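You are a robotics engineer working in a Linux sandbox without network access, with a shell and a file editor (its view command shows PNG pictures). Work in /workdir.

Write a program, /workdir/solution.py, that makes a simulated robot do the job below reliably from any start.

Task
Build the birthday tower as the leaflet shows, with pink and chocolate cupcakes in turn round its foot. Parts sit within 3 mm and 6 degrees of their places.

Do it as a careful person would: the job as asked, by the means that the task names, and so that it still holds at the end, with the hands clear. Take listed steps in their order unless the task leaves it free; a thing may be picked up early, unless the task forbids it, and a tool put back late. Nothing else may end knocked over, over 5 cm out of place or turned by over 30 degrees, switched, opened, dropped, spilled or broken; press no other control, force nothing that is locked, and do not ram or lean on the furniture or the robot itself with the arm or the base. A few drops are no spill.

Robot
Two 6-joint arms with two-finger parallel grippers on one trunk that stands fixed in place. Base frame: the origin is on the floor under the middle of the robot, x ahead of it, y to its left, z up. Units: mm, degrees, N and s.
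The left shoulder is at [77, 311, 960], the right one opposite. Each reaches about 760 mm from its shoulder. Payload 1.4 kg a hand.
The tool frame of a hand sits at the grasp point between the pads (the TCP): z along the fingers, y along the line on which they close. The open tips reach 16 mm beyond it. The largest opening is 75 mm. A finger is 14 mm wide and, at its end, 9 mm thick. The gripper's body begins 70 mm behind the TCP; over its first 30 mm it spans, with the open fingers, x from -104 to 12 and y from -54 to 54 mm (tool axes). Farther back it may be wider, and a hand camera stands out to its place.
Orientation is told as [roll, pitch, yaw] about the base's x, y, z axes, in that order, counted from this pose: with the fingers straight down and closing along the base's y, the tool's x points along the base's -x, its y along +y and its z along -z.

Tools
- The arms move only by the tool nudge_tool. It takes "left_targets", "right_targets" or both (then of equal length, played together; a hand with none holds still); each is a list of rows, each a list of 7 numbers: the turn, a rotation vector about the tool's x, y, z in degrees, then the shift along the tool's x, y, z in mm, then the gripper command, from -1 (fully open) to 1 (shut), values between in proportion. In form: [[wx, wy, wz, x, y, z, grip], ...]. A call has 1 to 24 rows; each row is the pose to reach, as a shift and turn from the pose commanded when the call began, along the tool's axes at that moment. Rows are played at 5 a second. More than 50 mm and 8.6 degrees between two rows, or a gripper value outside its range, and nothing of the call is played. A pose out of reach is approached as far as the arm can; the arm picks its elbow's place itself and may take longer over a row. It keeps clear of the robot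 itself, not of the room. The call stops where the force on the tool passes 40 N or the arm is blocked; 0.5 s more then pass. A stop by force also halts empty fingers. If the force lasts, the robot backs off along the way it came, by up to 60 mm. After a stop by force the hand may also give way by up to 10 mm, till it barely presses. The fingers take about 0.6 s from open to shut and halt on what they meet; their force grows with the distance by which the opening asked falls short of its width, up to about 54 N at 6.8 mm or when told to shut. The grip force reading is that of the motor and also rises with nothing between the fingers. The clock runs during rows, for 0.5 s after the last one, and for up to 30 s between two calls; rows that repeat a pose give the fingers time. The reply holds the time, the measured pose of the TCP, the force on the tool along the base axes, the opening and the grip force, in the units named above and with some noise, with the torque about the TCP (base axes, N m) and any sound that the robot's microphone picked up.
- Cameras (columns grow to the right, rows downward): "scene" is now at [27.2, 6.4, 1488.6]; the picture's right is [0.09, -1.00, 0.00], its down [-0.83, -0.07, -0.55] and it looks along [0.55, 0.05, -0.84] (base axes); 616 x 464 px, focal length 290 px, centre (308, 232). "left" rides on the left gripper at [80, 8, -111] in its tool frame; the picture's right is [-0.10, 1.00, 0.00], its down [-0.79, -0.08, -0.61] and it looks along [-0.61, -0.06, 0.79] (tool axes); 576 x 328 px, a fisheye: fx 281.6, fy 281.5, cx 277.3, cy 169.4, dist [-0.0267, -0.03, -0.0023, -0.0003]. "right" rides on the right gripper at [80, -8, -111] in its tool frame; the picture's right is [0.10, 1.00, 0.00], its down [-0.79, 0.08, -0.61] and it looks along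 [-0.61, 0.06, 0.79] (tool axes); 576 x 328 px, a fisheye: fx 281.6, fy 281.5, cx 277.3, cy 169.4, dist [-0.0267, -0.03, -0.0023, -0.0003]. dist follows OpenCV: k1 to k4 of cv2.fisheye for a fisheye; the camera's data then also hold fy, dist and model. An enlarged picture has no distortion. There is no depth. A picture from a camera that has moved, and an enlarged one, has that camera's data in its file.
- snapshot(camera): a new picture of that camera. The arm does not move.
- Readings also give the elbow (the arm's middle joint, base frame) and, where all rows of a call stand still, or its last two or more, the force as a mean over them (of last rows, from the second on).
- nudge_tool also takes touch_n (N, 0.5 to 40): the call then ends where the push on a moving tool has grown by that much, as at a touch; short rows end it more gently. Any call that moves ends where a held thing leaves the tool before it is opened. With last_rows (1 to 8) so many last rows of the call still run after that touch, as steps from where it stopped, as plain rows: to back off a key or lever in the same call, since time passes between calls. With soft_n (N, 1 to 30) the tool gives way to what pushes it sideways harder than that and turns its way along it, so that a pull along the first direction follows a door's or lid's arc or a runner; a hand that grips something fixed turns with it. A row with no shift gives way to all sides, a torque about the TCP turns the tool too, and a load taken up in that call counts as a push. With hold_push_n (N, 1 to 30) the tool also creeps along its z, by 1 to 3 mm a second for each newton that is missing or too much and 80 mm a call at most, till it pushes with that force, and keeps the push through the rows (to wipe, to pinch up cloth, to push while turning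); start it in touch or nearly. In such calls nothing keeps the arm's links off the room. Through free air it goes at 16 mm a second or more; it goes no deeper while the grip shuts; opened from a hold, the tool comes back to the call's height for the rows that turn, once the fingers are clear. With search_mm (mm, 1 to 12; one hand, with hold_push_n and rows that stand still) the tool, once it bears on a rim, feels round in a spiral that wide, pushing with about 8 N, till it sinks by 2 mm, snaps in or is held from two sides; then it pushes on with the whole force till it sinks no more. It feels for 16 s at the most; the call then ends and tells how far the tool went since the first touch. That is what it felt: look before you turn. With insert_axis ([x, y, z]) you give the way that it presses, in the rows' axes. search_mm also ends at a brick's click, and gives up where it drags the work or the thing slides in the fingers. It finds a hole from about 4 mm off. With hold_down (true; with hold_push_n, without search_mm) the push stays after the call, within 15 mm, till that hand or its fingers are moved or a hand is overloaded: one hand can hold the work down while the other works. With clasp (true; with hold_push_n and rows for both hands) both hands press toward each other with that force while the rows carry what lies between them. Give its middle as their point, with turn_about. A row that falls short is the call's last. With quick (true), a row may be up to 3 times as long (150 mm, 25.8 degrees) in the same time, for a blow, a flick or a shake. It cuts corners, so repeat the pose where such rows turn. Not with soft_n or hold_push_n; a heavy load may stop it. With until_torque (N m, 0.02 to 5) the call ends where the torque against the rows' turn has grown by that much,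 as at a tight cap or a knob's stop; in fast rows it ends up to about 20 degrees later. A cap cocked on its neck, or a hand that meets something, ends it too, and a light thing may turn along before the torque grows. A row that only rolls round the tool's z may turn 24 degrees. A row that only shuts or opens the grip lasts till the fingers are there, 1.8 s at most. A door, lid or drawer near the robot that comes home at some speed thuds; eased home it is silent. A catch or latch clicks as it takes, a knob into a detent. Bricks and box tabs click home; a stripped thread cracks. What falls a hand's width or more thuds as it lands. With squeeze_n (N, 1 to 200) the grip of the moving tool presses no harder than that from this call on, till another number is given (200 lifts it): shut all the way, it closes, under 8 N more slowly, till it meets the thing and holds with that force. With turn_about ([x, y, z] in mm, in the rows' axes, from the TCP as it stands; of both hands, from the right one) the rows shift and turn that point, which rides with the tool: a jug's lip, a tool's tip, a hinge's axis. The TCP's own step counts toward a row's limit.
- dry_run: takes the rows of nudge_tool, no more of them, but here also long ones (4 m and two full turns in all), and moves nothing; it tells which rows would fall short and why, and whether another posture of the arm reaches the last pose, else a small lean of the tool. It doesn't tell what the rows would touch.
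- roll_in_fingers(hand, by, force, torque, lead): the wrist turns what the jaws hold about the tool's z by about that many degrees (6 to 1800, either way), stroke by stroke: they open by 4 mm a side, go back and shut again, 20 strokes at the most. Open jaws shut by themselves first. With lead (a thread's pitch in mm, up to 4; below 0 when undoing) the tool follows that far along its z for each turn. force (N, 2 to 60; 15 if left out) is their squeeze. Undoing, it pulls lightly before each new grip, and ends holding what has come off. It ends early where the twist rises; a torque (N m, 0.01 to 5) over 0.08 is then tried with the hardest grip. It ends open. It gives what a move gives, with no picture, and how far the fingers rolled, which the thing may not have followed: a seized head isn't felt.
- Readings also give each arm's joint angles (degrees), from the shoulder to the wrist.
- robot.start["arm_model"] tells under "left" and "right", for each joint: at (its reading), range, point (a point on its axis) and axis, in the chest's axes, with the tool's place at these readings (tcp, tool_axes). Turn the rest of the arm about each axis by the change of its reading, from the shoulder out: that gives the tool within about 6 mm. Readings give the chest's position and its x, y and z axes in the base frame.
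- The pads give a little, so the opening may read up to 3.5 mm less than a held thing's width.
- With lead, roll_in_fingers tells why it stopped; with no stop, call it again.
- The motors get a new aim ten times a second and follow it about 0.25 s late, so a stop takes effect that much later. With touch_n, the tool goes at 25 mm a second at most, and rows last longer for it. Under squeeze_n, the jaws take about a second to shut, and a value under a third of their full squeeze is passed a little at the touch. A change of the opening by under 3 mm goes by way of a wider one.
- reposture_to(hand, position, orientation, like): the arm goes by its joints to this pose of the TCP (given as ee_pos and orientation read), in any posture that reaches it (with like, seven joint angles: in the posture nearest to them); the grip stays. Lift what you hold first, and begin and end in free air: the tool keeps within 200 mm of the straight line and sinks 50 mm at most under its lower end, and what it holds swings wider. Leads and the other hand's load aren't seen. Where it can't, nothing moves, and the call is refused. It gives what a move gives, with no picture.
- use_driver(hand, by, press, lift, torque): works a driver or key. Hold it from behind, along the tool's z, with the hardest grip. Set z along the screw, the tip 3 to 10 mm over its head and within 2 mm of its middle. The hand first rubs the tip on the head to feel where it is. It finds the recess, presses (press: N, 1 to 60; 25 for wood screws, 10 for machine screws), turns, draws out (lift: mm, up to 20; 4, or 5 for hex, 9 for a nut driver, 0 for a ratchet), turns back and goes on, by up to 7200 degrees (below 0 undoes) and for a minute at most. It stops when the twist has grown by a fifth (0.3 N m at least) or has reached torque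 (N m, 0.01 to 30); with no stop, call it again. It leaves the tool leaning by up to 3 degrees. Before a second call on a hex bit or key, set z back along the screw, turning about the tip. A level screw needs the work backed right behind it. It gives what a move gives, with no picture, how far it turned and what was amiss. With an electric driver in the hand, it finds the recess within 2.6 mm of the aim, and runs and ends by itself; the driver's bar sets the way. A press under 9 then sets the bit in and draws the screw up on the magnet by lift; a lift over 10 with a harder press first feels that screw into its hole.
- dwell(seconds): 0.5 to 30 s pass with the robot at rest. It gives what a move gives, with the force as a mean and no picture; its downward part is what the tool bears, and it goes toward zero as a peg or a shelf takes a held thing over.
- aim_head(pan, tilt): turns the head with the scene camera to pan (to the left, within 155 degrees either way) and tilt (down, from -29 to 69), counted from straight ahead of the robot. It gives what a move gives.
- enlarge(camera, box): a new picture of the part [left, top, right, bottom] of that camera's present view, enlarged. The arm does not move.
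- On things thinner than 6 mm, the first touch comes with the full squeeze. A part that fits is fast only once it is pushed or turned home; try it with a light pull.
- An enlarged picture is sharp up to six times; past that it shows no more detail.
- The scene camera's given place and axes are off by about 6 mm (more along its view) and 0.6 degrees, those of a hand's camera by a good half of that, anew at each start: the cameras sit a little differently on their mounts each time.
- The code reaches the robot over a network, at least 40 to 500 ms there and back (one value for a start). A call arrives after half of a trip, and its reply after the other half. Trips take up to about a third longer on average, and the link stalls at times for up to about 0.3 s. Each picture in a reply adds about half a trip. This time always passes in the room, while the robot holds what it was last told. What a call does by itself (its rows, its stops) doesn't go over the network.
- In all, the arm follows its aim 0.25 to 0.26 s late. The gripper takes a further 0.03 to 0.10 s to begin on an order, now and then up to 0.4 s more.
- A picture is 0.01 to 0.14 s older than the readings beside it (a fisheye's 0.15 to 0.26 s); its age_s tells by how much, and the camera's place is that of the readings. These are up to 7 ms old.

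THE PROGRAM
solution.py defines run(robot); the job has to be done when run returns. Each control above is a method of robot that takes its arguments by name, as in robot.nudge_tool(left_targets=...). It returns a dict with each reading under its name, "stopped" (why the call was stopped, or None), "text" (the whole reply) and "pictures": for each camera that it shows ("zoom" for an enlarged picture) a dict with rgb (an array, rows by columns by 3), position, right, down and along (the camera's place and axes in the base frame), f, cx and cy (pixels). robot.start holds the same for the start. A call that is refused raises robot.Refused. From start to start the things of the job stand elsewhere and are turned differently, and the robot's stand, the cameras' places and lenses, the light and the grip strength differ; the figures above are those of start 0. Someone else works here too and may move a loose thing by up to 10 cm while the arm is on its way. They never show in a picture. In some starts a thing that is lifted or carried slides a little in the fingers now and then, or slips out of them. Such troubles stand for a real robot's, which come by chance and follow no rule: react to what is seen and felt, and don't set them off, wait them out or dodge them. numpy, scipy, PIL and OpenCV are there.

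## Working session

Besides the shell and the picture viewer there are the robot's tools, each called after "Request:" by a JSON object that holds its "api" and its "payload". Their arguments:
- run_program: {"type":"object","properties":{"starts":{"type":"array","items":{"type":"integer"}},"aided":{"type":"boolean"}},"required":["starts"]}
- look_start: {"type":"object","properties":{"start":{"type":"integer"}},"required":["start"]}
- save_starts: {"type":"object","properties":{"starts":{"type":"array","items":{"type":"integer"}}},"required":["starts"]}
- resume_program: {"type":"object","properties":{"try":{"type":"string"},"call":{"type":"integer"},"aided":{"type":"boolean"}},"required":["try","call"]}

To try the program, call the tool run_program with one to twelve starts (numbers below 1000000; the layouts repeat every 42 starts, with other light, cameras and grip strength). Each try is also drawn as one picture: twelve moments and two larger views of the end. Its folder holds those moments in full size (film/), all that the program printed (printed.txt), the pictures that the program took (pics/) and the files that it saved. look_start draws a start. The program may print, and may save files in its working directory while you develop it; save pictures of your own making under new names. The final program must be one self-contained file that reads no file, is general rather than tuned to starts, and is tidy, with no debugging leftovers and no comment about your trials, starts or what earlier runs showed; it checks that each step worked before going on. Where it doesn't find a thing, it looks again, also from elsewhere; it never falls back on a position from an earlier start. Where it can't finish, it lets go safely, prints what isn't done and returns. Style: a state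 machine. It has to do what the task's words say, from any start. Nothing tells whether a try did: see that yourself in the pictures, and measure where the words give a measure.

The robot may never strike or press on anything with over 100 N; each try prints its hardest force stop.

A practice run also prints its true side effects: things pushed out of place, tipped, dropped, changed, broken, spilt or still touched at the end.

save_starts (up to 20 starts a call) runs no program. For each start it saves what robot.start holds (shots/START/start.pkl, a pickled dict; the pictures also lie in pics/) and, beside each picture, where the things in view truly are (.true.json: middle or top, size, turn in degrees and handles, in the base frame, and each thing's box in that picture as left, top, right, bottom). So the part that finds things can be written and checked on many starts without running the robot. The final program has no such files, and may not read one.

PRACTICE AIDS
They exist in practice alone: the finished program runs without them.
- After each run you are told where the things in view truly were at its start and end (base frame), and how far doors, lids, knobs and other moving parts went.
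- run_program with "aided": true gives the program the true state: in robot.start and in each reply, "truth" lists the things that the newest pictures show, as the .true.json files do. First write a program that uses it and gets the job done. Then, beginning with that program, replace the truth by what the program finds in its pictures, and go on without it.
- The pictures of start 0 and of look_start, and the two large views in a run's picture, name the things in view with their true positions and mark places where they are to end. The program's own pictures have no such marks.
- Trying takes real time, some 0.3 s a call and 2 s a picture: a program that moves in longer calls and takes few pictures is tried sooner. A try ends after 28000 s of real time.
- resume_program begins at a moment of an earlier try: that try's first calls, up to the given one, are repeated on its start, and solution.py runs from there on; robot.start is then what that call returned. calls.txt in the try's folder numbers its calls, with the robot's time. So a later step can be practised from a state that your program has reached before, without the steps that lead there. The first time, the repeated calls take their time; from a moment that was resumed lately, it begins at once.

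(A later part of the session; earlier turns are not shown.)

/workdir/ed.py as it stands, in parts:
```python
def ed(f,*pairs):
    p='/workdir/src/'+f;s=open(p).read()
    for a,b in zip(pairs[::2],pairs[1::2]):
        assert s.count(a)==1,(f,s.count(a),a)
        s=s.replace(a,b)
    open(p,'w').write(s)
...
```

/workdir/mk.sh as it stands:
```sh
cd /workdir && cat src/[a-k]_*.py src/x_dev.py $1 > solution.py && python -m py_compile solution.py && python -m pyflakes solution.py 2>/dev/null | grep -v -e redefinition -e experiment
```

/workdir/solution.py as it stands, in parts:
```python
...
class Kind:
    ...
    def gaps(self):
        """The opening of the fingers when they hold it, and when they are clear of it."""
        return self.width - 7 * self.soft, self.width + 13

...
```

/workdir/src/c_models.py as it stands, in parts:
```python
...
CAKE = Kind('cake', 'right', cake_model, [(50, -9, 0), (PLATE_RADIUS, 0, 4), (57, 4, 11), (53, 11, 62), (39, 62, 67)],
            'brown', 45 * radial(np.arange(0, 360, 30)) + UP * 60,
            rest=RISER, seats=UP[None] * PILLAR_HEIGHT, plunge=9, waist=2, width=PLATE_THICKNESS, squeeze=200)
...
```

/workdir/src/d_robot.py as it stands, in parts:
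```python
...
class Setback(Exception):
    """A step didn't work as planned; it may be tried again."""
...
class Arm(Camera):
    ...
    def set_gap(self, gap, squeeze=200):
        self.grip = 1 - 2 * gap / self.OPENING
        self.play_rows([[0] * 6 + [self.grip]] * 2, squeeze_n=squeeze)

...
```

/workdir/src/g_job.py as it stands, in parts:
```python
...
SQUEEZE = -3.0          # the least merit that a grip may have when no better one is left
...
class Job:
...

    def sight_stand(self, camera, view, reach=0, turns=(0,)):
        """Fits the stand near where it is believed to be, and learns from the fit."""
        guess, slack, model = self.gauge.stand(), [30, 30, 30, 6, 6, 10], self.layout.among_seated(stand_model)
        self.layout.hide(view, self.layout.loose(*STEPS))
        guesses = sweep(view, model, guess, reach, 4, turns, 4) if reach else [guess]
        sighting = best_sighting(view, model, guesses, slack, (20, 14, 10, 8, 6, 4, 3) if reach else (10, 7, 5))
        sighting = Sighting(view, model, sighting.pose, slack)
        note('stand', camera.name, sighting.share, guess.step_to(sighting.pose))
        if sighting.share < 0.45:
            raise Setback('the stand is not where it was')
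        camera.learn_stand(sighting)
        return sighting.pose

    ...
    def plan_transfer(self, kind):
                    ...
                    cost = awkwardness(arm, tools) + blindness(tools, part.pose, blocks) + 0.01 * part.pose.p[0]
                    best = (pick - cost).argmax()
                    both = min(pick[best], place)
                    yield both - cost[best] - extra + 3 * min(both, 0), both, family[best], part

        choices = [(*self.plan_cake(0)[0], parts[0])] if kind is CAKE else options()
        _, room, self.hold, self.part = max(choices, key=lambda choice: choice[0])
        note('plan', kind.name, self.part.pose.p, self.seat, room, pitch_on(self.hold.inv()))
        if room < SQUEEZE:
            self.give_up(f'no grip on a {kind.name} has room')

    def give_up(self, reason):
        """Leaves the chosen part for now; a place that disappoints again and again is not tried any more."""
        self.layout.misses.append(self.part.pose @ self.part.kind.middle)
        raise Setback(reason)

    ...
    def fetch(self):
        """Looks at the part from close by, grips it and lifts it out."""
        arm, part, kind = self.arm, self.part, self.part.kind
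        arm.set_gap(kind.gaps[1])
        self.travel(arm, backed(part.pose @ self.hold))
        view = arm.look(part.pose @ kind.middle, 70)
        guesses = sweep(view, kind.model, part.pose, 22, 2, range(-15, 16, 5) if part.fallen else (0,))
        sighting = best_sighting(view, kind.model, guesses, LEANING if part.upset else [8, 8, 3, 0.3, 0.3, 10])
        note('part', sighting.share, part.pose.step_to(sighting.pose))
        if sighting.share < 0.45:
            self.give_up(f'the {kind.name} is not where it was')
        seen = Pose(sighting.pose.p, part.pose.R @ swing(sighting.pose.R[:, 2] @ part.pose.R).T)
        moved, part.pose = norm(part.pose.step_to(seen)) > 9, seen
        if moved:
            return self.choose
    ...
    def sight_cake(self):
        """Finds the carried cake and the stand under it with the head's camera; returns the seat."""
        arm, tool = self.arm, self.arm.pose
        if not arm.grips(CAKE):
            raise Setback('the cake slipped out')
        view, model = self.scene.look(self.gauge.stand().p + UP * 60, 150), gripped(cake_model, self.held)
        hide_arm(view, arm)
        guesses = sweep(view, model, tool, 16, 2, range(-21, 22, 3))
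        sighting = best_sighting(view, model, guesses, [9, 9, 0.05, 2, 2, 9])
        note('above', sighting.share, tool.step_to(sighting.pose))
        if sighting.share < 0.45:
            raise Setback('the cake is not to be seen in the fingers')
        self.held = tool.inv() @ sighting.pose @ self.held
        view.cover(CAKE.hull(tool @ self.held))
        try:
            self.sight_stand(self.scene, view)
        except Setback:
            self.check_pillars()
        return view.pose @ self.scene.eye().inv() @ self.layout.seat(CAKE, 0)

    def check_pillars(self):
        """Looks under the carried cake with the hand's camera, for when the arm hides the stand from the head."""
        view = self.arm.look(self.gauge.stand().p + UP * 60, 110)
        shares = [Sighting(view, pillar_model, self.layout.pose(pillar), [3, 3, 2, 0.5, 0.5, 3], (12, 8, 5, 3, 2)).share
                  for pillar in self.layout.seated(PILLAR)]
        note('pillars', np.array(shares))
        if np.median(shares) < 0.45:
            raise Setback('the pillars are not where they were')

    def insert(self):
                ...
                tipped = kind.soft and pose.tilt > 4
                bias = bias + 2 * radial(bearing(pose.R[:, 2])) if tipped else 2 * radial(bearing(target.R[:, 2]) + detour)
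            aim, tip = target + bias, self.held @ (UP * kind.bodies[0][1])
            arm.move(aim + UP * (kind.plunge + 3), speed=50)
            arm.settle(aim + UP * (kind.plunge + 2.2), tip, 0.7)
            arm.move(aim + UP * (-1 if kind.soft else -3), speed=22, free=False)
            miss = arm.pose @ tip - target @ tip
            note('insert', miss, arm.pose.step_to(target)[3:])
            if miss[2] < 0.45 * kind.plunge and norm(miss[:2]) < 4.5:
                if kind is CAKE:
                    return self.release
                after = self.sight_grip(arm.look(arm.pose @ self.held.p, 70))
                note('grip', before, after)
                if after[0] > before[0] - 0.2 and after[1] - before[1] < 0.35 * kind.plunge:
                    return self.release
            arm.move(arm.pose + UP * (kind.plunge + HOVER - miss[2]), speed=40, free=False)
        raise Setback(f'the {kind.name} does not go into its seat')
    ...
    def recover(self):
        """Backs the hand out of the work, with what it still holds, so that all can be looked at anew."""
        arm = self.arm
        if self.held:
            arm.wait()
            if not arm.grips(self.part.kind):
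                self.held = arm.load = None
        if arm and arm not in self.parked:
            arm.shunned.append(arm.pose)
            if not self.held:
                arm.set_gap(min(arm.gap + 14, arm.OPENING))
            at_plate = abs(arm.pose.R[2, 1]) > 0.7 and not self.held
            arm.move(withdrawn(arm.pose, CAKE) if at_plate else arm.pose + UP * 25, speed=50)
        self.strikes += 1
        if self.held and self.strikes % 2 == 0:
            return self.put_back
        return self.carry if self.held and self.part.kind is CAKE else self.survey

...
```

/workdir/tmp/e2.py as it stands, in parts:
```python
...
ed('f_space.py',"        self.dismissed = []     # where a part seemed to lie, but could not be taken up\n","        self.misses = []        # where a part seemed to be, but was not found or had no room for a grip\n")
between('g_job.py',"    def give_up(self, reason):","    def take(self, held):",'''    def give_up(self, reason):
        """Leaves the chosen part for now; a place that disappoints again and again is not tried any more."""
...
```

```bash
cd /workdir; mkdir -p old/050; cp src/*.py old/050/; python - <<'E'
from ed import *
ed('g_job.py',
"def sight_stand(self, camera, view, reach=0, turns=(0,)):","def sight_stand(self, camera, view, reach=0, turns=(0,), least=0.45):",
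"""        if sighting.share < 0.45:
            raise Setback('the stand is not where it was')""","""        if sighting.share < least:
            raise Setback('the stand is not where it was')""",
"self.sight_stand(self.scene, view)\n","self.sight_stand(self.scene, view, least=0.7)\n",
"if miss[2] < 0.45 * kind.plunge and","if miss[2] < (0.7 if kind is CAKE else 0.45) * kind.plunge and",
"        if room < SQUEEZE:\n            self.give_up(","        if room < (0 if self.part.fallen and not kind.soft else SQUEEZE):\n            self.give_up(",
"""            if not self.held:
                arm.set_gap(min(arm.gap + 14, arm.OPENING))
""","""            if not self.held:
                arm.set_gap(min(arm.gap + 14, arm.OPENING))
""")
E
cat ed.py; grep -n "misses" src/*.py; grep -h "above\|^[0-9 ]* stand scene\|pillars" runs/04[34]*/notes.txt | cut -c1-150
```

```text
def ed(f,*pairs):
    p='/workdir/src/'+f;s=open(p).read()
    for a,b in zip(pairs[::2],pairs[1::2]):
        assert s.count(a)==1,(f,s.count(a),a)
        s=s.replace(a,b)
    open(p,'w').write(s)
def between(f,a,b,new):
    p='/workdir/src/'+f;s=open(p).read();i=s.index(a);j=s.index(b,i+1) if b else len(s)
    open(p,'w').write(s[:i]+new+s[j:])
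src/f_space.py:158:        self.misses = []        # where a part seemed to be, but was not found or had no room for a grip
src/f_space.py:208:        return clearance(np.r_[point, 1][None], known) > 0 and sum(norm(point - miss) < 25 for miss in self.misses) < 3
src/g_job.py:400:        self.layout.misses.append(self.part.pose @ self.part.kind.middle)
375 706 above 0.81 [-7.6  -0.   -0.    0.77 -0.29  1.  ]
376 706 stand scene 0.32 [ 0.42 -0.04 -0.72  0.45 -0.4   0.09]
414 750 above 0.98 [-2.51 -2.   -0.   -0.3  -0.43 -1.55]
415 750 stand scene 0.99 [-0.5  -0.09  0.36  0.12  0.25 -0.05]
399 720 above 0.95 [-0.7  -8.75 -0.   -0.39 -0.72 -0.93]
400 720 stand scene 0.97 [-1.1  -0.29  1.9  -0.22  0.12 -0.16]
388 685 above 0.98 [-5.22 -5.51 -0.   -0.09 -0.21  0.01]
389 685 stand scene 0.98 [-1.56 -0.45  1.93  0.33  0.62 -0.03]
394 692 above 0.94 [-2.12 -3.1  -0.   -0.   -0.96 -3.38]
395 692 stand scene 0.98 [-0.59 -0.44  1.06 -0.23 -0.08 -0.14]
398 707 above 0.96 [-3.23 -3.11 -0.   -0.1  -0.98 -2.46]
398 707 stand scene 0.96 [-0.84 -0.43  1.6  -0.38 -0.01 -0.22]
423 831 above 0.97 [-2.53 -2.4  -0.   -0.31 -0.49 -2.11]
423 831 stand scene 0.98 [-0.57 -0.15  0.37  0.09  0.22 -0.07]
391 698 above 0.95 [-5.85 -8.05 -0.   -0.49 -0.95 -1.28]
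391 698 stand scene 0.99 [-0.82 -0.18  0.87  0.18  0.33 -0.02]
387 716 above 0.95 [-2.25 -1.09 -0.   -0.51 -0.85 -3.93]
387 716 stand scene 0.98 [-0.81 -0.13  0.62  0.15  0.47  0.01]
399 739 above 0.94 [-2.03  2.67 -0.   -0.22 -1.    0.24]
399 739 stand scene 0.96 [-0.97 -0.22  1.03  0.09  0.34 -0.1 ]
402 787 above 0.93 [-1.94 -0.37 -0.01  0.26  0.75  0.27]
402 787 stand scene 0.45 [ 0.39  0.63 -1.51 -0.58 -0.55 -0.95]
403 787 pillars [0.28 0.48 0.88 0.69]
408 796 above 0.91 [-1.54  0.45 -0.01 -0.07  0.25  0.11]
408 796 stand scene 0.47 [-0.85  0.3  -0.32 -0.29 -0.68 -0.99]
423 820 above 0.94 [ 1.01  0.19 -0.01  0.27 -0.14  0.1 ]
423 820 stand scene 0.42 [-0.42  0.28 -0.4  -0.22 -0.46  0.  ]
424 820 pillars [0.31 0.48 0.89 0.72]
437 842 above 0.92 [-0.5  -0.34 -0.01 -0.15  0.14 -0.17]
437 842 stand scene 0.51 [ 6.71 -0.08  0.59 -0.48  5.73 -2.05]
444 853 above 0.88 [-1.03 -0.1  -0.   -0.08  0.08  0.18]
444 853 stand scene 0.45 [ 1.1   1.31 -3.28 -0.87 -0.84 -1.17]
445 853 pillars [0.21 0.48 0.82 0.71]
456 871 above 0.92 [ 1.4  -0.64 -0.01 -0.05 -0.24 -0.22]
456 871 stand scene 0.53 [ 4.   -0.23 -0.74  0.07  3.47  0.56]
467 888 above 0.92 [-0.45  0.58 -0.01  0.   -0.02  0.01]
467 888 stand scene 0.47 [-1.    1.13 -1.69 -0.64 -0.93 -0.97]
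513 985 above 0.92 [-2.6  -0.14 -0.   -0.38 -1.2  -1.19]
513 985 stand scene 0.96 [-0.85  0.24  0.04 -0.08  0.13 -0.34]
424 718 above 0.94 [-2.4  -4.64 -0.   -0.33 -0.23 -0.62]
424 718 stand scene 0.98 [-0.31 -0.12  0.35 -0.02  0.11 -0.07]
```

```bash
cd /workdir; python - <<'E'
from ed import *
ed('g_job.py',
"if np.median(shares) < 0.45:","if sorted(shares)[-2] < 0.5:",
"""        arm, part, kind = self.arm, self.part, self.part.kind
        arm.set_gap(kind.gaps[1])
""","""        arm, part, kind = self.arm, self.part, self.part.kind
        if part.fallen:
            self.layout.misses.append(part.pose @ kind.middle)
        arm.set_gap(kind.gaps[1])
""")
ed('f_space.py',"# where a part seemed to be, but was not found or had no room for a grip","# where a part was not found, had no room for a grip, or lay on its side")
E
sh mk.sh; tail -5 solution.py
```

```text
        if 'experiment' in globals():experiment(JOB[0])
        else:JOB[0].run(first)
    except Exception:note(traceback.format_exc());raise
    finally:dump()
    note('real',time.time()-T0,'cpu',time.process_time())
```

Request:
{"api": "run_program", "payload": {"starts": [43,50,52,53,54,56,57,58,59,60]}}

```text
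start 43: the program ran to its end; ended at 951 s after 521 calls; force stops 0; side effects: none; picture: runs/051_start43/film.png
truly, at the start (base frame, mm): blue tower stand middle [373.0, -45.0, 759.0], turned -13.0 degrees; pink cupcake middle [317.0, 284.0, 769.0], turned -3.0 degrees; chocolate cupcake middle [313.0, 206.0, 769.0], turned 44.0 degrees; pink cupcake middle [389.0, 202.0, 769.0], turned 91.0 degrees; chocolate cupcake middle [393.0, 279.0, 769.0], turned 138.0 degrees; pink cupcake middle [469.0, 275.0, 769.0], turned -175.0 degrees; chocolate cupcake middle [459.0, 172.0, 769.0], turned -101.0 degrees; pink cupcake middle [549.0, 288.0, 769.0], turned 37.0 degrees; chocolate cupcake middle [541.0, 193.0, 769.0], turned -34.0 degrees; gold pillar middle [366.0, -261.0, 809.0], turned -100.0 degrees; striped candle middle [317.0, -252.0, 786.0], turned -100.0 degrees; gold pillar middle [358.0, -308.0, 809.0], turned -100.0 degrees; striped candle middle [309.0, -300.0, 786.0], turned -100.0 degrees; gold pillar middle [350.0, -355.0, 809.0], turned -100.0 degrees; striped candle middle [301.0, -347.0, 786.0], turned -100.0 degrees; gold pillar middle [342.0, -403.0, 809.0], turned -100.0 degrees
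truly, at the end (base frame, mm): blue tower stand middle [452.0, -9.0, 759.0], turned -100.0 degrees; pink cupcake middle [469.0, 86.0, 787.0], turned 162.0 degrees; chocolate cupcake middle [372.0, -65.0, 787.0], turned 119.0 degrees; pink cupcake middle [548.0, -25.0, 787.0], turned -140.0 degrees; chocolate cupcake middle [510.0, -90.0, 787.0], turned -96.0 degrees; pink cupcake middle [437.0, -106.0, 787.0], turned 25.0 degrees; chocolate cupcake middle [532.0, 49.0, 787.0], turned 134.0 degrees; pink cupcake middle [354.0, 5.0, 787.0], turned 144.0 degrees; chocolate cupcake middle [395.0, 71.0, 787.0], turned -77.0 degrees; gold pillar middle [425.0, 28.0, 809.0], turned -157.0 degrees; striped candle middle [435.0, 15.0, 948.0], turned -105.0 degrees; gold pillar middle [414.0, -35.0, 809.0], turned 168.0 degrees; striped candle middle [468.0, -32.0, 948.0], turned -29.0 degrees; gold pillar middle [489.0, 17.0, 809.0], turned 169.0 degrees; striped candle middle [429.0, -25.0, 948.0], turned -18.0 degrees; gold pillar middle [478.0, -46.0, 809.0], turned 169.0 degrees
The tower is built.

start 50: the program ran to its end; ended at 967 s after 538 calls; force stops 0; side effects: none; picture: runs/051_start50/film.png
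truly, at the start (base frame, mm): blue tower stand middle [629.0, -53.0, 759.0], turned -175.0 degrees; pink cupcake middle [454.0, 242.0, 769.0], turned 1.0 degrees; chocolate cupcake middle [441.0, 171.0, 769.0], turned 81.0 degrees; pink cupcake middle [532.0, 166.0, 769.0], turned 95.0 degrees; chocolate cupcake middle [530.0, 244.0, 769.0], turned 142.0 degrees; pink cupcake middle [606.0, 246.0, 769.0], turned -171.0 degrees; chocolate cupcake middle [608.0, 168.0, 769.0], turned -124.0 degrees; pink cupcake middle [692.0, 272.0, 769.0], turned 49.0 degrees; chocolate cupcake middle [684.0, 170.0, 769.0], turned -30.0 degrees; gold pillar middle [490.0, -246.0, 809.0], turned -86.0 degrees; striped candle middle [440.0, -250.0, 786.0], turned -86.0 degrees; gold pillar middle [493.0, -294.0, 809.0], turned -86.0 degrees; striped candle middle [443.0, -298.0, 786.0], turned -86.0 degrees; gold pillar middle [496.0, -342.0, 809.0], turned -86.0 degrees; striped candle middle [446.0, -345.0, 786.0], turned -86.0 degrees; gold pillar middle [499.0, -390.0, 809.0], turned -86.0 degrees
truly, at the end (base frame, mm): blue tower stand middle [525.0, -71.0, 759.0], turned -145.0 degrees; pink cupcake middle [444.0, -126.0, 787.0], turned -13.0 degrees; chocolate cupcake middle [621.0, -90.0, 787.0], turned -95.0 degrees; pink cupcake middle [471.0, 9.0, 787.0], turned 108.0 degrees; chocolate cupcake middle [506.0, -168.0, 787.0], turned -129.0 degrees; pink cupcake middle [582.0, -153.0, 787.0], turned -26.0 degrees; chocolate cupcake middle [428.0, -52.0, 787.0], turned -120.0 degrees; chocolate cupcake middle [542.0, 23.0, 787.0], turned -113.0 degrees; gold pillar middle [533.0, -26.0, 809.0], turned -17.0 degrees; striped candle middle [554.0, -76.0, 948.0],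 turned -70.0 degrees; gold pillar middle [570.0, -79.0, 809.0], turned 29.0 degrees; striped candle middle [531.0, -42.0, 948.0], turned -57.0 degrees; gold pillar middle [481.0, -63.0, 809.0], turned 24.0 degrees; striped candle middle [521.0, -98.0, 948.0], turned -53.0 degrees; gold pillar middle [517.0, -116.0, 809.0], turned -11.0 degrees; striped candle middle [498.0, -65.0, 948.0], turned -46.0 degrees
Setback: the right hand does not come to rest in its place.
Setback: the chocolate cupcake is not where it was.
The tower is built.

start 52: the program ran to its end; ended at 1119 s after 519 calls; force stops 0; side effects: none; picture: runs/051_start52/film.png
truly, at the start (base frame, mm): blue tower stand middle [482.0, 95.0, 759.0], turned 175.0 degrees; pink cupcake middle [396.0, 421.0, 769.0], turned 3.0 degrees; chocolate cupcake middle [386.0, 335.0, 769.0], turned -101.0 degrees; pink cupcake middle [476.0, 347.0, 769.0], turned 97.0 degrees; chocolate cupcake middle [472.0, 425.0, 769.0], turned 144.0 degrees; pink cupcake middle [548.0, 429.0, 769.0], turned -169.0 degrees; chocolate cupcake middle [552.0, 351.0, 769.0], turned -122.0 degrees; pink cupcake middle [624.0, 433.0, 769.0], turned -75.0 degrees; chocolate cupcake middle [628.0, 355.0, 769.0], turned -28.0 degrees; gold pillar middle [415.0, -129.0, 809.0], turned -103.0 degrees; striped candle middle [366.0, -117.0, 786.0], turned -103.0 degrees; gold pillar middle [403.0, -175.0, 809.0], turned -103.0 degrees; striped candle middle [355.0, -164.0, 786.0], turned -103.0 degrees; gold pillar middle [392.0, -222.0, 809.0], turned -103.0 degrees; striped candle middle [344.0, -210.0, 786.0], turned -103.0 degrees; gold pillar middle [381.0, -269.0, 809.0], turned -103.0 degrees
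truly, at the end (base frame, mm): blue tower stand middle [419.0, 46.0, 759.0], turned -38.0 degrees; pink cupcake middle [496.0, -16.0, 787.0], turned 67.0 degrees; chocolate cupcake middle [408.0, 144.0, 787.0], turned 169.0 degrees; pink cupcake middle [359.0, -32.0, 787.0], turned -108.0 degrees; chocolate cupcake middle [517.0, 56.0, 787.0], turned -45.0 degrees; pink cupcake middle [480.0, 124.0, 787.0], turned 58.0 degrees; chocolate cupcake middle [430.0, -53.0, 787.0], turned -35.0 degrees; pink cupcake middle [342.0, 107.0, 787.0], turned 167.0 degrees; chocolate cupcake middle [320.0, 34.0, 787.0], turned -28.0 degrees; gold pillar middle [464.0, 52.0, 809.0], turned 61.0 degrees; striped candle middle [391.0, 43.0, 948.0], turned -91.0 degrees; gold pillar middle [424.0, 1.0, 809.0], turned 44.0 degrees; striped candle middle [423.0, 18.0, 948.0], turned -89.0 degrees; gold pillar middle [413.0, 91.0, 809.0], turned 39.0 degrees; striped candle middle [416.0, 74.0, 948.0], turned -74.0 degrees; gold pillar middle [374.0, 40.0, 809.0], turned 75.0 degrees
The tower is built.

start 53: the program ran to its end; ended at 857 s after 496 calls; force stops 0; side effects: none; picture: runs/051_start53/film.png
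truly, at the start (base frame, mm): blue tower stand middle [493.0, 18.0, 759.0], turned -96.0 degrees; pink cupcake middle [413.0, 308.0, 769.0], turned 0.0 degrees; chocolate cupcake middle [427.0, 237.0, 769.0], turned -90.0 degrees; pink cupcake middle [489.0, 229.0, 769.0], turned 94.0 degrees; chocolate cupcake middle [489.0, 307.0, 769.0], turned 141.0 degrees; pink cupcake middle [565.0, 307.0, 769.0], turned -172.0 degrees; chocolate cupcake middle [565.0, 229.0, 769.0], turned -125.0 degrees; pink cupcake middle [641.0, 306.0, 769.0], turned -78.0 degrees; chocolate cupcake middle [641.0, 228.0, 769.0], turned -31.0 degrees; gold pillar middle [471.0, -228.0, 809.0], turned -98.0 degrees; striped candle middle [421.0, -221.0, 786.0], turned -98.0 degrees; gold pillar middle [464.0, -275.0, 809.0], turned -98.0 degrees; striped candle middle [415.0, -268.0, 786.0], turned -98.0 degrees; gold pillar middle [458.0, -323.0, 809.0], turned -98.0 degrees; striped candle middle [408.0, -316.0, 786.0], turned -98.0 degrees; gold pillar middle [451.0, -370.0, 809.0], turned -98.0 degrees
truly, at the end (base frame, mm): blue tower stand middle [487.0, 15.0, 759.0], turned -144.0 degrees; pink cupcake middle [427.0, 95.0, 787.0], turned -72.0 degrees; chocolate cupcake middle [471.0, -83.0, 787.0], turned 0.0 degrees; pink cupcake middle [565.0, 72.0, 787.0], turned -154.0 degrees; pink cupcake middle [546.0, -63.0, 787.0], turned 52.0 degrees; chocolate cupcake middle [503.0, 111.0, 787.0], turned 143.0 degrees; pink cupcake middle [408.0, -45.0, 787.0], turned 33.0 degrees; chocolate cupcake middle [390.0, 30.0, 787.0], turned -37.0 degrees; gold pillar middle [442.0, 22.0, 809.0], turned -122.0 degrees; striped candle middle [484.0, -13.0, 948.0], turned -73.0 degrees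; gold pillar middle [494.0, 60.0, 809.0], turned -153.0 degrees; striped candle middle [460.0, 20.0, 948.0], turned -66.0 degrees; gold pillar middle [480.0, -30.0, 809.0], turned -161.0 degrees; striped candle middle [516.0, 11.0, 948.0], turned -62.0 degrees; gold pillar middle [532.0, 8.0, 809.0], turned -147.0 degrees; striped candle middle [492.0, 43.0, 948.0], turned -50.0 degrees
The tower is built.

start 54: the program ran to its end; ended at 928 s after 488 calls; force stops 0; side effects: none; picture: runs/051_start54/film.png
truly, at the start (base frame, mm): blue tower stand middle [515.0, 13.0, 759.0], turned -93.0 degrees; pink cupcake middle [401.0, 309.0, 769.0], turned -20.0 degrees; chocolate cupcake middle [414.0, 220.0, 769.0], turned 46.0 degrees; pink cupcake middle [490.0, 218.0, 769.0], turned 93.0 degrees; chocolate cupcake middle [492.0, 296.0, 769.0], turned 140.0 degrees; pink cupcake middle [568.0, 309.0, 769.0], turned -97.0 degrees; chocolate cupcake middle [563.0, 192.0, 769.0], turned -164.0 degrees; pink cupcake middle [644.0, 293.0, 769.0], turned -79.0 degrees; chocolate cupcake middle [642.0, 215.0, 769.0], turned -32.0 degrees; gold pillar middle [497.0, -224.0, 809.0], turned -116.0 degrees; striped candle middle [452.0, -202.0, 786.0], turned -116.0 degrees; gold pillar middle [476.0, -267.0, 809.0], turned -116.0 degrees; striped candle middle [431.0, -246.0, 786.0], turned -116.0 degrees; gold pillar middle [456.0, -310.0, 809.0], turned -116.0 degrees; striped candle middle [411.0, -289.0, 786.0], turned -116.0 degrees; gold pillar middle [435.0, -354.0, 809.0], turned -116.0 degrees
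truly, at the end (base frame, mm): blue tower stand middle [470.0, -3.0, 759.0], turned -20.0 degrees; pink cupcake middle [437.0, -96.0, 787.0], turned -63.0 degrees; chocolate cupcake middle [559.0, 36.0, 787.0], turned -95.0 degrees; pink cupcake middle [378.0, 32.0, 787.0], turned -159.0 degrees; chocolate cupcake middle [510.0, -93.0, 787.0], turned -105.0 degrees; pink cupcake middle [563.0, -38.0, 787.0], turned 77.0 degrees; chocolate cupcake middle [381.0, -42.0, 787.0], turned -127.0 degrees; pink cupcake middle [506.0, 88.0, 787.0], turned 129.0 degrees; chocolate cupcake middle [431.0, 86.0, 787.0], turned -85.0 degrees; gold pillar middle [489.0, -44.0, 809.0], turned -12.0 degrees; striped candle middle [444.0, -15.0, 948.0], turned -108.0 degrees; gold pillar middle [429.0, -22.0, 809.0], turned -38.0 degrees; striped candle middle [482.0, -29.0, 948.0], turned -84.0 degrees; gold pillar middle [511.0, 16.0, 809.0], turned -46.0 degrees; striped candle middle [458.0, 23.0, 948.0], turned -74.0 degrees; gold pillar middle [451.0, 38.0, 809.0], turned -38.0 degrees
The tower is built.

start 56: the program ran to its end; ended at 982 s after 489 calls; force stops 0; side effects: none; picture: runs/051_start56/film.png
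truly, at the start (base frame, mm): blue tower stand middle [524.0, 103.0, 759.0], turned -88.0 degrees; pink cupcake middle [423.0, 407.0, 769.0], turned 8.0 degrees; chocolate cupcake middle [434.0, 330.0, 769.0], turned 55.0 degrees; pink cupcake middle [509.0, 341.0, 769.0], turned 102.0 degrees; chocolate cupcake middle [498.0, 418.0, 769.0], turned 149.0 degrees; pink cupcake middle [574.0, 429.0, 769.0], turned -164.0 degrees; chocolate cupcake middle [585.0, 352.0, 769.0], turned -117.0 degrees; pink cupcake middle [649.0, 440.0, 769.0], turned -70.0 degrees; chocolate cupcake middle [663.0, 349.0, 769.0], turned 64.0 degrees; gold pillar middle [469.0, -147.0, 809.0], turned -95.0 degrees; striped candle middle [419.0, -143.0, 786.0], turned -95.0 degrees; gold pillar middle [465.0, -195.0, 809.0], turned -95.0 degrees; striped candle middle [415.0, -191.0, 786.0], turned -95.0 degrees; gold pillar middle [461.0, -243.0, 809.0], turned -95.0 degrees; striped candle middle [412.0, -238.0, 786.0], turned -95.0 degrees; gold pillar middle [457.0, -290.0, 809.0], turned -95.0 degrees
truly, at the end (base frame, mm): blue tower stand middle [497.0, 27.0, 759.0], turned -31.0 degrees; pink cupcake middle [445.0, -56.0, 787.0], turned -64.0 degrees; pink cupcake middle [412.0, 76.0, 787.0], turned 174.0 degrees; chocolate cupcake middle [519.0, -70.0, 787.0], turned -125.0 degrees; pink cupcake middle [581.0, -25.0, 787.0], turned -24.0 degrees; chocolate cupcake middle [401.0, 5.0, 787.0], turned -112.0 degrees; pink cupcake middle [549.0, 110.0, 787.0], turned 79.0 degrees; chocolate cupcake middle [473.0, 120.0, 787.0], turned 12.0 degrees; gold pillar middle [507.0, -17.0, 809.0], turned -23.0 degrees; striped candle middle [469.0, 21.0, 948.0], turned -82.0 degrees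; gold pillar middle [453.0, 16.0, 809.0], turned -15.0 degrees; striped candle middle [490.0, 55.0, 948.0], turned -70.0 degrees; gold pillar middle [541.0, 38.0, 809.0], turned -23.0 degrees; striped candle middle [525.0, 34.0, 948.0], turned -69.0 degrees; gold pillar middle [486.0, 71.0, 809.0], turned -14.0 degrees; striped candle middle [504.0, 0.0, 948.0], turned -70.0 degrees
The tower is built.

start 57: the program ran to its end; ended at 859 s after 505 calls; force stops 0; side effects: none; picture: runs/051_start57/film.png
truly, at the start (base frame, mm): blue tower stand middle [529.0, 12.0, 759.0], turned -11.0 degrees; pink cupcake middle [407.0, 345.0, 769.0], turned 1.0 degrees; chocolate cupcake middle [385.0, 270.0, 769.0], turned 68.0 degrees; pink cupcake middle [484.0, 268.0, 769.0], turned 95.0 degrees; chocolate cupcake middle [483.0, 346.0, 769.0], turned 142.0 degrees; pink cupcake middle [559.0, 347.0, 769.0], turned -171.0 degrees; chocolate cupcake middle [560.0, 269.0, 769.0], turned -124.0 degrees; pink cupcake middle [635.0, 349.0, 769.0], turned -77.0 degrees; chocolate cupcake middle [636.0, 271.0, 769.0], turned -30.0 degrees; gold pillar middle [375.0, -217.0, 809.0], turned -91.0 degrees; striped candle middle [325.0, -217.0, 786.0], turned -91.0 degrees; gold pillar middle [374.0, -265.0, 809.0], turned -91.0 degrees; striped candle middle [324.0, -265.0, 786.0], turned -91.0 degrees; gold pillar middle [374.0, -313.0, 809.0], turned -91.0 degrees; striped candle middle [324.0, -313.0, 786.0], turned -91.0 degrees; gold pillar middle [373.0, -361.0, 809.0], turned -91.0 degrees
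truly, at the end (base frame, mm): blue tower stand middle [449.0, 8.0, 759.0], turned -33.0 degrees; pink cupcake middle [365.0, 61.0, 787.0], turned -50.0 degrees; chocolate cupcake middle [470.0, -88.0, 787.0], turned 178.0 degrees; pink cupcake middle [503.0, 90.0, 787.0], turned -81.0 degrees; chocolate cupcake middle [546.0, 29.0, 787.0], turned -33.0 degrees; pink cupcake middle [533.0, -44.0, 787.0], turned 85.0 degrees; chocolate cupcake middle [427.0, 103.0, 787.0], turned 159.0 degrees; pink cupcake middle [396.0, -77.0, 787.0], turned 24.0 degrees; chocolate cupcake middle [352.0, -14.0, 787.0], turned -16.0 degrees; gold pillar middle [404.0, -2.0, 809.0], turned -94.0 degrees; striped candle middle [444.0, 36.0, 948.0], turned -67.0 degrees; gold pillar middle [459.0, -36.0, 809.0], turned -139.0 degrees; striped candle middle [456.0, -19.0, 948.0], turned -73.0 degrees; gold pillar middle [439.0, 52.0, 809.0], turned -127.0 degrees; striped candle middle [421.0, 3.0, 948.0], turned -32.0 degrees; gold pillar middle [494.0, 17.0, 809.0], turned -132.0 degrees
The tower is built.

start 58: the program ran to its end; ended at 1073 s after 524 calls; force stops 0; side effects: none; picture: runs/051_start58/film.png
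truly, at the start (base frame, mm): blue tower stand middle [503.0, -110.0, 759.0], turned 86.0 degrees; pink cupcake middle [410.0, 199.0, 769.0], turned 0.0 degrees; chocolate cupcake middle [410.0, 121.0, 769.0], turned 47.0 degrees; pink cupcake middle [486.0, 121.0, 769.0], turned 94.0 degrees; chocolate cupcake middle [486.0, 199.0, 769.0], turned 141.0 degrees; pink cupcake middle [562.0, 199.0, 769.0], turned -172.0 degrees; chocolate cupcake middle [559.0, 95.0, 769.0], turned -51.0 degrees; pink cupcake middle [638.0, 199.0, 769.0], turned -78.0 degrees; chocolate cupcake middle [638.0, 121.0, 769.0], turned -31.0 degrees; gold pillar middle [451.0, -332.0, 809.0], turned -93.0 degrees; striped candle middle [401.0, -329.0, 786.0], turned -93.0 degrees; gold pillar middle [449.0, -380.0, 809.0], turned -93.0 degrees; striped candle middle [399.0, -377.0, 786.0], turned -93.0 degrees; gold pillar middle [446.0, -428.0, 809.0], turned -93.0 degrees; striped candle middle [396.0, -425.0, 786.0], turned -93.0 degrees; gold pillar middle [444.0, -476.0, 809.0], turned -93.0 degrees
truly, at the end (base frame, mm): blue tower stand middle [472.0, -108.0, 759.0], turned -166.0 degrees; pink cupcake middle [496.0, -204.0, 787.0], turned 107.0 degrees; chocolate cupcake middle [522.0, -25.0, 787.0], turned -67.0 degrees; pink cupcake middle [378.0, -132.0, 787.0], turned -152.0 degrees; chocolate cupcake middle [556.0, -159.0, 787.0], turned -51.0 degrees; pink cupcake middle [568.0, -85.0, 787.0], turned 44.0 degrees; chocolate cupcake middle [420.0, -192.0, 787.0], turned 33.0 degrees; pink cupcake middle [450.0, -12.0, 787.0], turned 165.0 degrees; chocolate cupcake middle [389.0, -59.0, 787.0], turned -80.0 degrees; gold pillar middle [434.0, -84.0, 809.0], turned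 104.0 degrees; striped candle middle [459.0, -131.0, 948.0], turned -61.0 degrees; gold pillar middle [496.0, -68.0, 809.0], turned 94.0 degrees; striped candle middle [449.0, -93.0, 948.0], turned -45.0 degrees; gold pillar middle [449.0, -147.0, 809.0], turned 115.0 degrees; striped candle middle [488.0, -83.0, 948.0], turned -49.0 degrees; gold pillar middle [511.0, -131.0, 809.0], turned 64.0 degrees
Setback: another cupcake has been put beside it.
Setback: the left arm was held up: stopped in row 8 (left hand): the held thing left the tool; the commanded pose is now the measured one.
The tower is built.

start 59: the program ran to its end; ended at 1021 s after 531 calls; force stops 0; side effects: none; picture: runs/051_start59/film.png
truly, at the start (base frame, mm): blue tower stand middle [540.0, -2.0, 759.0], turned -92.0 degrees; pink cupcake middle [415.0, 317.0, 769.0], turned 82.0 degrees; chocolate cupcake middle [427.0, 222.0, 769.0], turned -116.0 degrees; pink cupcake middle [511.0, 245.0, 769.0], turned 92.0 degrees; chocolate cupcake middle [517.0, 344.0, 769.0], turned -153.0 degrees; pink cupcake middle [590.0, 320.0, 769.0], turned -174.0 degrees; chocolate cupcake middle [587.0, 242.0, 769.0], turned -127.0 degrees; pink cupcake middle [665.0, 318.0, 769.0], turned -80.0 degrees; chocolate cupcake middle [663.0, 240.0, 769.0], turned -33.0 degrees; gold pillar middle [431.0, -223.0, 809.0], turned -93.0 degrees; striped candle middle [381.0, -220.0, 786.0], turned -93.0 degrees; gold pillar middle [428.0, -270.0, 809.0], turned -93.0 degrees; striped candle middle [378.0, -268.0, 786.0], turned -93.0 degrees; gold pillar middle [426.0, -318.0, 809.0], turned -93.0 degrees; striped candle middle [376.0, -316.0, 786.0], turned -93.0 degrees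; gold pillar middle [424.0, -366.0, 809.0], turned -93.0 degrees
truly, at the end (base frame, mm): blue tower stand middle [466.0, -10.0, 759.0], turned 49.0 degrees; chocolate cupcake middle [461.0, 87.0, 787.0], turned 169.0 degrees; pink cupcake middle [401.0, -84.0, 787.0], turned -157.0 degrees; chocolate cupcake middle [562.0, -4.0, 787.0], turned 25.0 degrees; pink cupcake middle [532.0, 64.0, 787.0], turned 69.0 degrees; chocolate cupcake middle [471.0, -107.0, 787.0], turned -27.0 degrees; pink cupcake middle [393.0, 56.0, 787.0], turned 172.0 degrees; chocolate cupcake middle [369.0, -18.0, 787.0], turned -33.0 degrees; gold pillar middle [511.0, -7.0, 809.0], turned 64.0 degrees; striped candle middle [438.0, -12.0, 948.0], turned -75.0 degrees; gold pillar middle [469.0, -55.0, 809.0], turned 35.0 degrees; striped candle middle [468.0, -38.0, 948.0], turned -71.0 degrees; gold pillar middle [463.0, 35.0, 809.0], turned 16.0 degrees; striped candle middle [464.0, 19.0, 948.0], turned -54.0 degrees; gold pillar middle [420.0, -13.0, 809.0], turned 62.0 degrees; striped candle middle [494.0, -7.0, 948.0], turned -50.0 degrees
The tower is built.

start 60: the program ran to its end; ended at 1086 s after 519 calls; force stops 0; side effects: none; picture: runs/051_start60/film.png
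truly, at the start (base frame, mm): blue tower stand middle [527.0, -52.0, 759.0], turned -8.0 degrees; pink cupcake middle [389.0, 281.0, 769.0], turned -4.0 degrees; chocolate cupcake middle [383.0, 203.0, 769.0], turned 43.0 degrees; pink cupcake middle [459.0, 197.0, 769.0], turned 90.0 degrees; chocolate cupcake middle [465.0, 275.0, 769.0], turned 137.0 degrees; pink cupcake middle [541.0, 269.0, 769.0], turned -176.0 degrees; chocolate cupcake middle [524.0, 189.0, 769.0], turned 68.0 degrees; pink cupcake middle [616.0, 264.0, 769.0], turned -82.0 degrees; chocolate cupcake middle [610.0, 186.0, 769.0], turned -35.0 degrees; gold pillar middle [419.0, -260.0, 809.0], turned -99.0 degrees; striped candle middle [369.0, -252.0, 786.0], turned -99.0 degrees; gold pillar middle [411.0, -307.0, 809.0], turned -99.0 degrees; striped candle middle [362.0, -299.0, 786.0], turned -99.0 degrees; gold pillar middle [404.0, -355.0, 809.0], turned -99.0 degrees; striped candle middle [354.0, -347.0, 786.0], turned -99.0 degrees; gold pillar middle [396.0, -402.0, 809.0], turned -99.0 degrees
truly, at the end (base frame, mm): blue tower stand middle [442.0, -21.0, 759.0], turned 70.0 degrees; pink cupcake middle [408.0, -112.0, 787.0], turned -47.0 degrees; chocolate cupcake middle [530.0, 20.0, 787.0], turned -100.0 degrees; pink cupcake middle [348.0, 12.0, 787.0], turned -160.0 degrees; chocolate cupcake middle [485.0, -110.0, 787.0], turned -105.0 degrees; chocolate cupcake middle [353.0, -63.0, 787.0], turned 108.0 degrees; pink cupcake middle [477.0, 71.0, 787.0], turned 129.0 degrees; chocolate cupcake middle [399.0, 69.0, 787.0], turned -87.0 degrees; gold pillar middle [462.0, -62.0, 809.0], turned 4.0 degrees; striped candle middle [417.0, -33.0, 948.0], turned -66.0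 degrees; gold pillar middle [402.0, -40.0, 809.0], turned -26.0 degrees; striped candle middle [455.0, -47.0, 948.0], turned -71.0 degrees; gold pillar middle [483.0, -1.0, 809.0], turned -46.0 degrees; striped candle middle [430.0, 5.0, 948.0], turned -49.0 degrees; gold pillar middle [423.0, 20.0, 809.0], turned -41.0 degrees; striped candle middle [468.0, -9.0, 948.0], turned -43.0 degrees
The tower is built.
```

```bash
cd /workdir; grep -n -B14 -A40 "left the tool" runs/051_start58/notes.txt | cut -c1-220 | head -120; grep -n -B12 -A12 "does not come to rest" runs/051_start50/notes.txt | cut -c1-200; python tmp/st.py runs/051_*
```

```text
334-359 760 STATE choose
335-359 760 STATE turn
336-359 760 turn [69.3 69.3  0. ] 18.04 [472.62 -92.41 762.  ] (0, 20) 6.34
337-362 766 stand left 0.85 [-0.86  0.52 -0.09 -0.18  0.17 -0.11]
338-365 772   settle 2 [-0.79  1.7  -8.  ] [-0.94  1.12 -0.82] [-0.6  -0.05  0.49]
339-366 774 ring gap 48.7
340-369 779 lag [ -8.79 -15.35   0.     0.     0.    -4.57]
341-371 781 stand left 0.84 [-1.08 -2.39  0.4  -0.11  0.05 -0.36]
342-371 781 STATE choose
343-371 781 plan chocolate cupcake [631.66 118.61 744.  ] 0 7.1 40.0
344-371 781 STATE fetch
345-374 789 part 0.74 [-3.24  1.35  1.61  0.05 -0.06  5.4 ]
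346-377 794   settle 2 [1.98 0.17 1.36] [ 0.08  0.45 -0.33] [ 0.01  0.31 -0.17]
347-379 799 gap 39.5 [ 0.66  0.94  0.11  0.01  0.23 -0.15]
348:380 802 TEXT stopped in row 8 (left hand): the held thing left the tool; the commanded pose is now the measured one
349:380 802 STOPPED stopped in row 8 (left hand): the held thing left the tool; the commanded pose is now the measured one
350:380 802 trouble stopped in row 8 (left hand): the held thing left the tool; the commanded pose is now the measured one [ 3.87 -2.7  14.83 -0.48 -1.28 -0.09] 8 [16.99 53.03 68.6  16.47 86.78 -3.58]
351:380 802 SETBACK the left arm was held up: stopped in row 8 (left hand): the held thing left the tool; the commanded pose is now the measured one
352-380 802 STATE recover
353-383 807 STATE survey
354-392 814 survey stand 0.92 [-0.13  0.21 -0.19  0.03 -0.03  0.02]
355-392 814 seated pillar 0.88 [ 1.29  0.44  0.03 -0.13 -0.6  -0.  ]
356-392 814 seated pillar 0.75 [ 1.12  0.95  0.06  0.21 -0.62  0.  ]
357-392 814 seated pillar 0.69 [ 1.41  0.62  0.09  0.3  -0.6   0.  ]
358-392 814 seated pillar 0.84 [ 0.66 -0.79  0.04 -0.27 -0.44 -0.  ]
359-392 814 seated pink cupcake 0.85 [-0.13 -1.55 -0.03  0.41 -0.25  0.  ]
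360-392 814 seated pink cupcake 0.89 [ 1.01 -0.68  0.2   0.22  0.25  0.  ]
361-392 814 seated pink cupcake 0.92 [ 1.37 -1.53  0.07 -0.05  0.02 -0.  ]
362-392 814 seated pink cupcake 0.89 [ 2.17  0.48  0.32  0.45  0.33 -0.  ]
363-392 814 seated chocolate cupcake 0.93 [ 0.98 -1.71  0.01 -0.1   0.19 -0.01]
364-392 814 seated chocolate cupcake 0.97 [-0.32 -1.34  0.03 -0.25  0.21  0.  ]
365-392 814 seated chocolate cupcake 0.74 [-1.89  0.33 -0.26  0.2  -0.15 -0.  ]
366-392 814 survey pillar 0
367-392 814 survey cake 1 (0.85, [610.0, -374.0, 785.0])
368-392 814 survey candle 4 (0.83, [390.0, -331.0, 762.0]) (0.81, [387.0, -379.0, 762.0]) (0.8, [384.0, -427.0, 762.0]) (0.79, [381.0, -474.0, 762.0])
369-392 814 survey pink cupcake 0
370-392 814 fallen (0.97, 0.97, [627.0, 118.0, 744.0], 0) (0.86, 0.86, [645.0, 122.0, 762.0], 77)
371-392 814 survey chocolate cupcake 1 (0.98, [628.0, 118.0, 744.0])
372-392 814 STATE choose
373-392 814 plan chocolate cupcake [627.56 117.73 744.  ] 0 7.1 40.0
374-392 814 STATE fetch
375-396 835 part 0.93 [-1.86  1.45  1.34  0.04 -0.    3.79]
376-397 838   settle 0 [-0.53 -0.72 -0.72] [-0.53 -0.72 -0.72] [ 0.23 -0.32  0.25]
377-399 842 gap 40.0 [-1.48 -0.37 -1.    0.27 -0.23  0.25]
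378-400 845 STATE carry
379-400 845 carry 8.0 0.0
380-401 850 STATE insert
381-402 850 held 0.62 [-0.9   0.39 -0.93 -0.26 -0.02  0.19] 40.0
382-402 850 slid 0.91 [-6.14 -1.1  11.43 -0.5   6.09  0.53]
383-402 850 in hand [ 0.33 -0.87 -1.71  5.03  3.51 -0.13]
384-402 850 stand left 0.73 [ 0.24  0.46 -0.54  0.18 -0.03  0.35]
385-402 850 seat [-0.75  1.89 15.9 ] 6.13
386-405 856   settle 2 [ 0.61 -1.3   0.24] [ 0.47  0.02 -0.56] [ 0.06 -0.41 -0.4 ]
387-406 858 insert [-0.24 -0.03 -0.16] [ 0.04  0.11 -0.05]
388-407 858 grip (0.7419354838709677, 0.6945072867863473) (0.71875, -0.8499658492470417)
389-407 858 STATE release
390-411 863 placed 0.78 [ 3.06 -2.7   0.14  1.64  0.94  0.04]
391-411 863 STATE choose
61-77 177 plan pillar [ 492.26 -292.58  762.  ] 3 8.0 30.0
62-77 177 STATE fetch
63-80 185 part 0.95 [-1.18 -1.56 -1.03 -0.2   0.16 -6.79]
64-84 191   settle 3 [ 0.85 -1.47 -1.27] [-0.37  0.39 -0.82] [ 0.46 -0.03  0.04]
65-85 192 gap 19.1 [-2.9   1.9  -1.73  1.    0.59  0.09]
66-86 194 STATE carry
67-86 194 carry 8.0 0.7
68-87 199 STATE insert
69-88 199 held 0.98 [-0.64 -0.26 -0.39  0.42  0.21 -0.28] 19.1
70-88 199 in hand [ 0.24 -0.19  0.76 -0.55 -0.02  0.02]
71-88 199 stand right 0.84 [ 0.83  0.31  0.18  0.34 -0.1   0.31]
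72-88 199 seat [ 1.5  -1.   30.78] 0.34
73:99 214 SETBACK the right hand does not come to rest in its place
74-99 214 STATE recover
75-101 218 STATE survey
76-109 224 survey stand 0.95 [-0.46 -0.19 -0.09 -0.08  0.06 -0.  ]
77-109 224 seated pillar 0.73 [ 1.67  1.38  0.12  0.34 -0.43  0.  ]
78-109 224 survey pillar 2 (0.87, [496.0, -340.0, 762.0]) (0.85, [499.0, -388.0, 762.0])
79-109 224 survey cake 1 (0.85, [645.0, -349.0, 785.0])
80-109 224 survey candle 4 (0.81, [438.0, -248.0, 762.0]) (0.77, [442.0, -296.0, 762.0]) (0.76, [445.0, -344.0, 762.0]) (0.73, [449.0, -392.0, 762.0])
81-109 224 survey pink cupcake 4 (0.8, [689.0, 276.0, 744.0]) (0.76, [528.0, 169.0, 744.0]) (0.71, [449.0, 246.0, 744.0]) (0.71, [602.0, 249.0, 744.0])
82-109 224 survey chocolate cupcake 4 (0.98, [526.0, 247.0, 744.0]) (0.97, [437.0, 174.0, 744.0]) (0.97, [605.0, 172.0, 744.0]) (0.97, [681.0, 174.0, 744.0])
83-109 224 STATE carry
84-109 224 carry 8.0 1.01
85-111 248 STATE insert
== runs/051_start43
   176 pink p35.0 part0.73/1 h0.72 SLID[-0.  -1.1 -4.6  5.3  3.1 -0. ] I[-0.6  0.3 -1.1] g[0.9 2.5 0.9 2.7] pl0.82/2.5
   399 cake p0.0 part0.61/12 I[ 0.5 -0.1  1.7] pl0.92/0.7
   441 candl p30.0 part0.99/2 h0.67 SLID[ 1.   0.4  0.3 -5.2  6.5  0. ] I[ 8.7  7.8 10.5] h0.46 I[ 9.8 10.2 15.3] h0.53 I[11.4 11.9 15.2] h0.46 I[ 5.9  6.2 15.2] h0.67 I[-0.5  1.4 -0.8] g[ 0.8 -0.1  0.9 -0.2] pl0.9/2.5
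== runs/051_start50
   77 pilla p30.0 part0.95/2 h0.98 SB:the right hand does not come h0.93 I[ 1.  -0.7  0.7] g[0.9 0.1 1.  0.1] pl0.85/2.7
   388 choco p45.0 part0.21/4 SB:the chocolate cupcake is not where
   401 choco p40.0 part0.9/3 h0.67 I[-0.6 -0.3 -0.4] g[ 0.8 -1.   0.8 -0.9] pl0.87/3.8
== runs/051_start52
   59 pilla p40.0 part0.97/2 h1.0 I[0.2 0.8 0.7] g[1.  0.1 1.  0.1] pl0.96/3.1
   79 pilla p30.0 part0.95/2 h0.98 I[ 5.3  3.9 15.7] h0.96 I[ 0.2 -0.5  1.6] g[ 0.9 -0.1  1.   0. ] pl0.92/2.1
== runs/051_start53
   428 candl p35.0 part0.94/3 h0.67 SLID[ 0.2 -0.   2.9 -0.1 -0.1 -0. ] I[-0.2 -0.2  0.8] g[0.8 0.2 0.8 0.1] pl0.94/1.5
   446 candl p30.0 part0.9/3 h0.82 SLID[ 0.3 -0.1  2.5  0.1 -0.6 -0. ] I[-0.1  0.   1.4] g[0.9 0.1 0.9 0.2] pl0.94/1.7
   467 candl p30.0 part0.96/4 h0.74 SLID[ 0.2  0.   2.7 -0.1  0.   0. ] I[-1.1 -1.1  0.8] g[0.8 0.2 0.9 0.2] pl0.91/1.3
== runs/051_start54
   57 pilla p30.0 part0.96/2 h0.98 I[0.9 0.5 0.4] g[1.  0.1 0.9 0. ] pl0.83/3.2
   154 pink p20.0 part0.63/2 h0.87 I[0.8 0.6 1.2] g[ 0.9 -0.7  0.9 -0.3] pl0.85/1.2
   359 choco p30.0 part0.9/3 h0.79 I[1.6 0.2 1.7] g[ 0.7 -0.   0.7 -0.7] pl0.78/3.5
== runs/051_start56
   59 pilla p45.0 part1.0/2 h1.0 I[2.  0.7 0.4] g[1.  0.2 1.  0.3] pl1.0/3.2
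   332 choco p25.0 part0.83/4 h1.0 SLID[ 0.2 -0.2  3.   0.1  1.8 -0. ] I[-0.3  1.   0.1] g[1.  0.7 1.  0.6] pl0.89/1.8
   360 choco p40.0 part0.9/2 h0.65 SLID[ 0.3 -0.6  0.   5.9  4.3 -0.1] I[ 0.1 -0.2  0.2] g[ 0.7 -0.6  0.7  0.3] pl0.93/3.3
== runs/051_start57
   93 pilla p30.0 part0.97/4 h0.73 SLID[ 1.1  0.4  3.1 -3.5  5.9  0. ] I[ 4.5  2.7 17.7] h1.0 I[0.  0.4 0.8] g[1.  0.1 1.  0.1] pl0.93/1.9
   442 candl p30.0 part0.97/5 h0.8 SLID[ 0.2  0.2  4.2  0.1 -0.   0. ] I[ 6.2  5.7 12.7] h0.89 I[ 0.2 -0.2  0.2] g[ 1. -0.  1. -0.] pl0.96/1.8
== runs/051_start58
   45 pilla p30.0 part0.91/2 h0.96 I[ 1.8 -0.6  0.7] g[ 0.9 -0.1  0.9 -0.1] pl0.91/3.5
   137 pink p35.0 part0.69/2 SB:another cupcake has been put beside
   259 choco p25.0 part0.98/2 h0.84 I[ 0.5 -1.7  1.8] g[ 0.9 -0.   0.9 -0.3] pl0.98/3.5
   371 choco p40.0 part0.74/4 SB:the left arm was held up:
   392 choco p40.0 part0.93/3 h0.62 SLID[ 0.3 -0.9 -1.7  5.   3.5 -0.1] I[-0.2 -0.  -0.2] g[ 0.7  0.7  0.7 -0.8] pl0.78/4.1
== runs/051_start59
   306 choco p25.0 part0.95/2 h0.95 I[ 1.4 -1.6 -0.1] g[ 1.  -0.3  1.  -0.5] pl0.91/3.6
   383 choco p35.0 part0.91/2 h0.91 I[ 0.9 -1.3  0.6] g[ 0.9 -1.5  0.6  0.6] h0.67 I[ 0.8 -0.5 -0.2] g[ 0.7 -0.7  0.8 -0.2] pl0.85/2.5
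== runs/051_start60
   59 pilla p30.0 part0.89/2 h0.93 I[0.4 0.5 0.7] g[0.9 0.  0.8 0.5] pl0.91/3.6
   158 pink p20.0 part0.64/2 h0.86 I[0.4 0.5 1. ] g[ 0.8 -0.4  0.9 -0.4] pl0.81/1.9
   444 candl p30.0 part0.89/3 h0.74 SLID[ 1.2  0.3 -0.6 -6.5  7.8 -0. ] I[ 8.9 12.1 10.7] h0.34 SLID[ 0.   0.2  0.2  5.3 -5.9 -0. ] I[-1.2  0.1 -0.4] g[ 0.8 -0.   1.  -0.1] pl0.89/0.8
```

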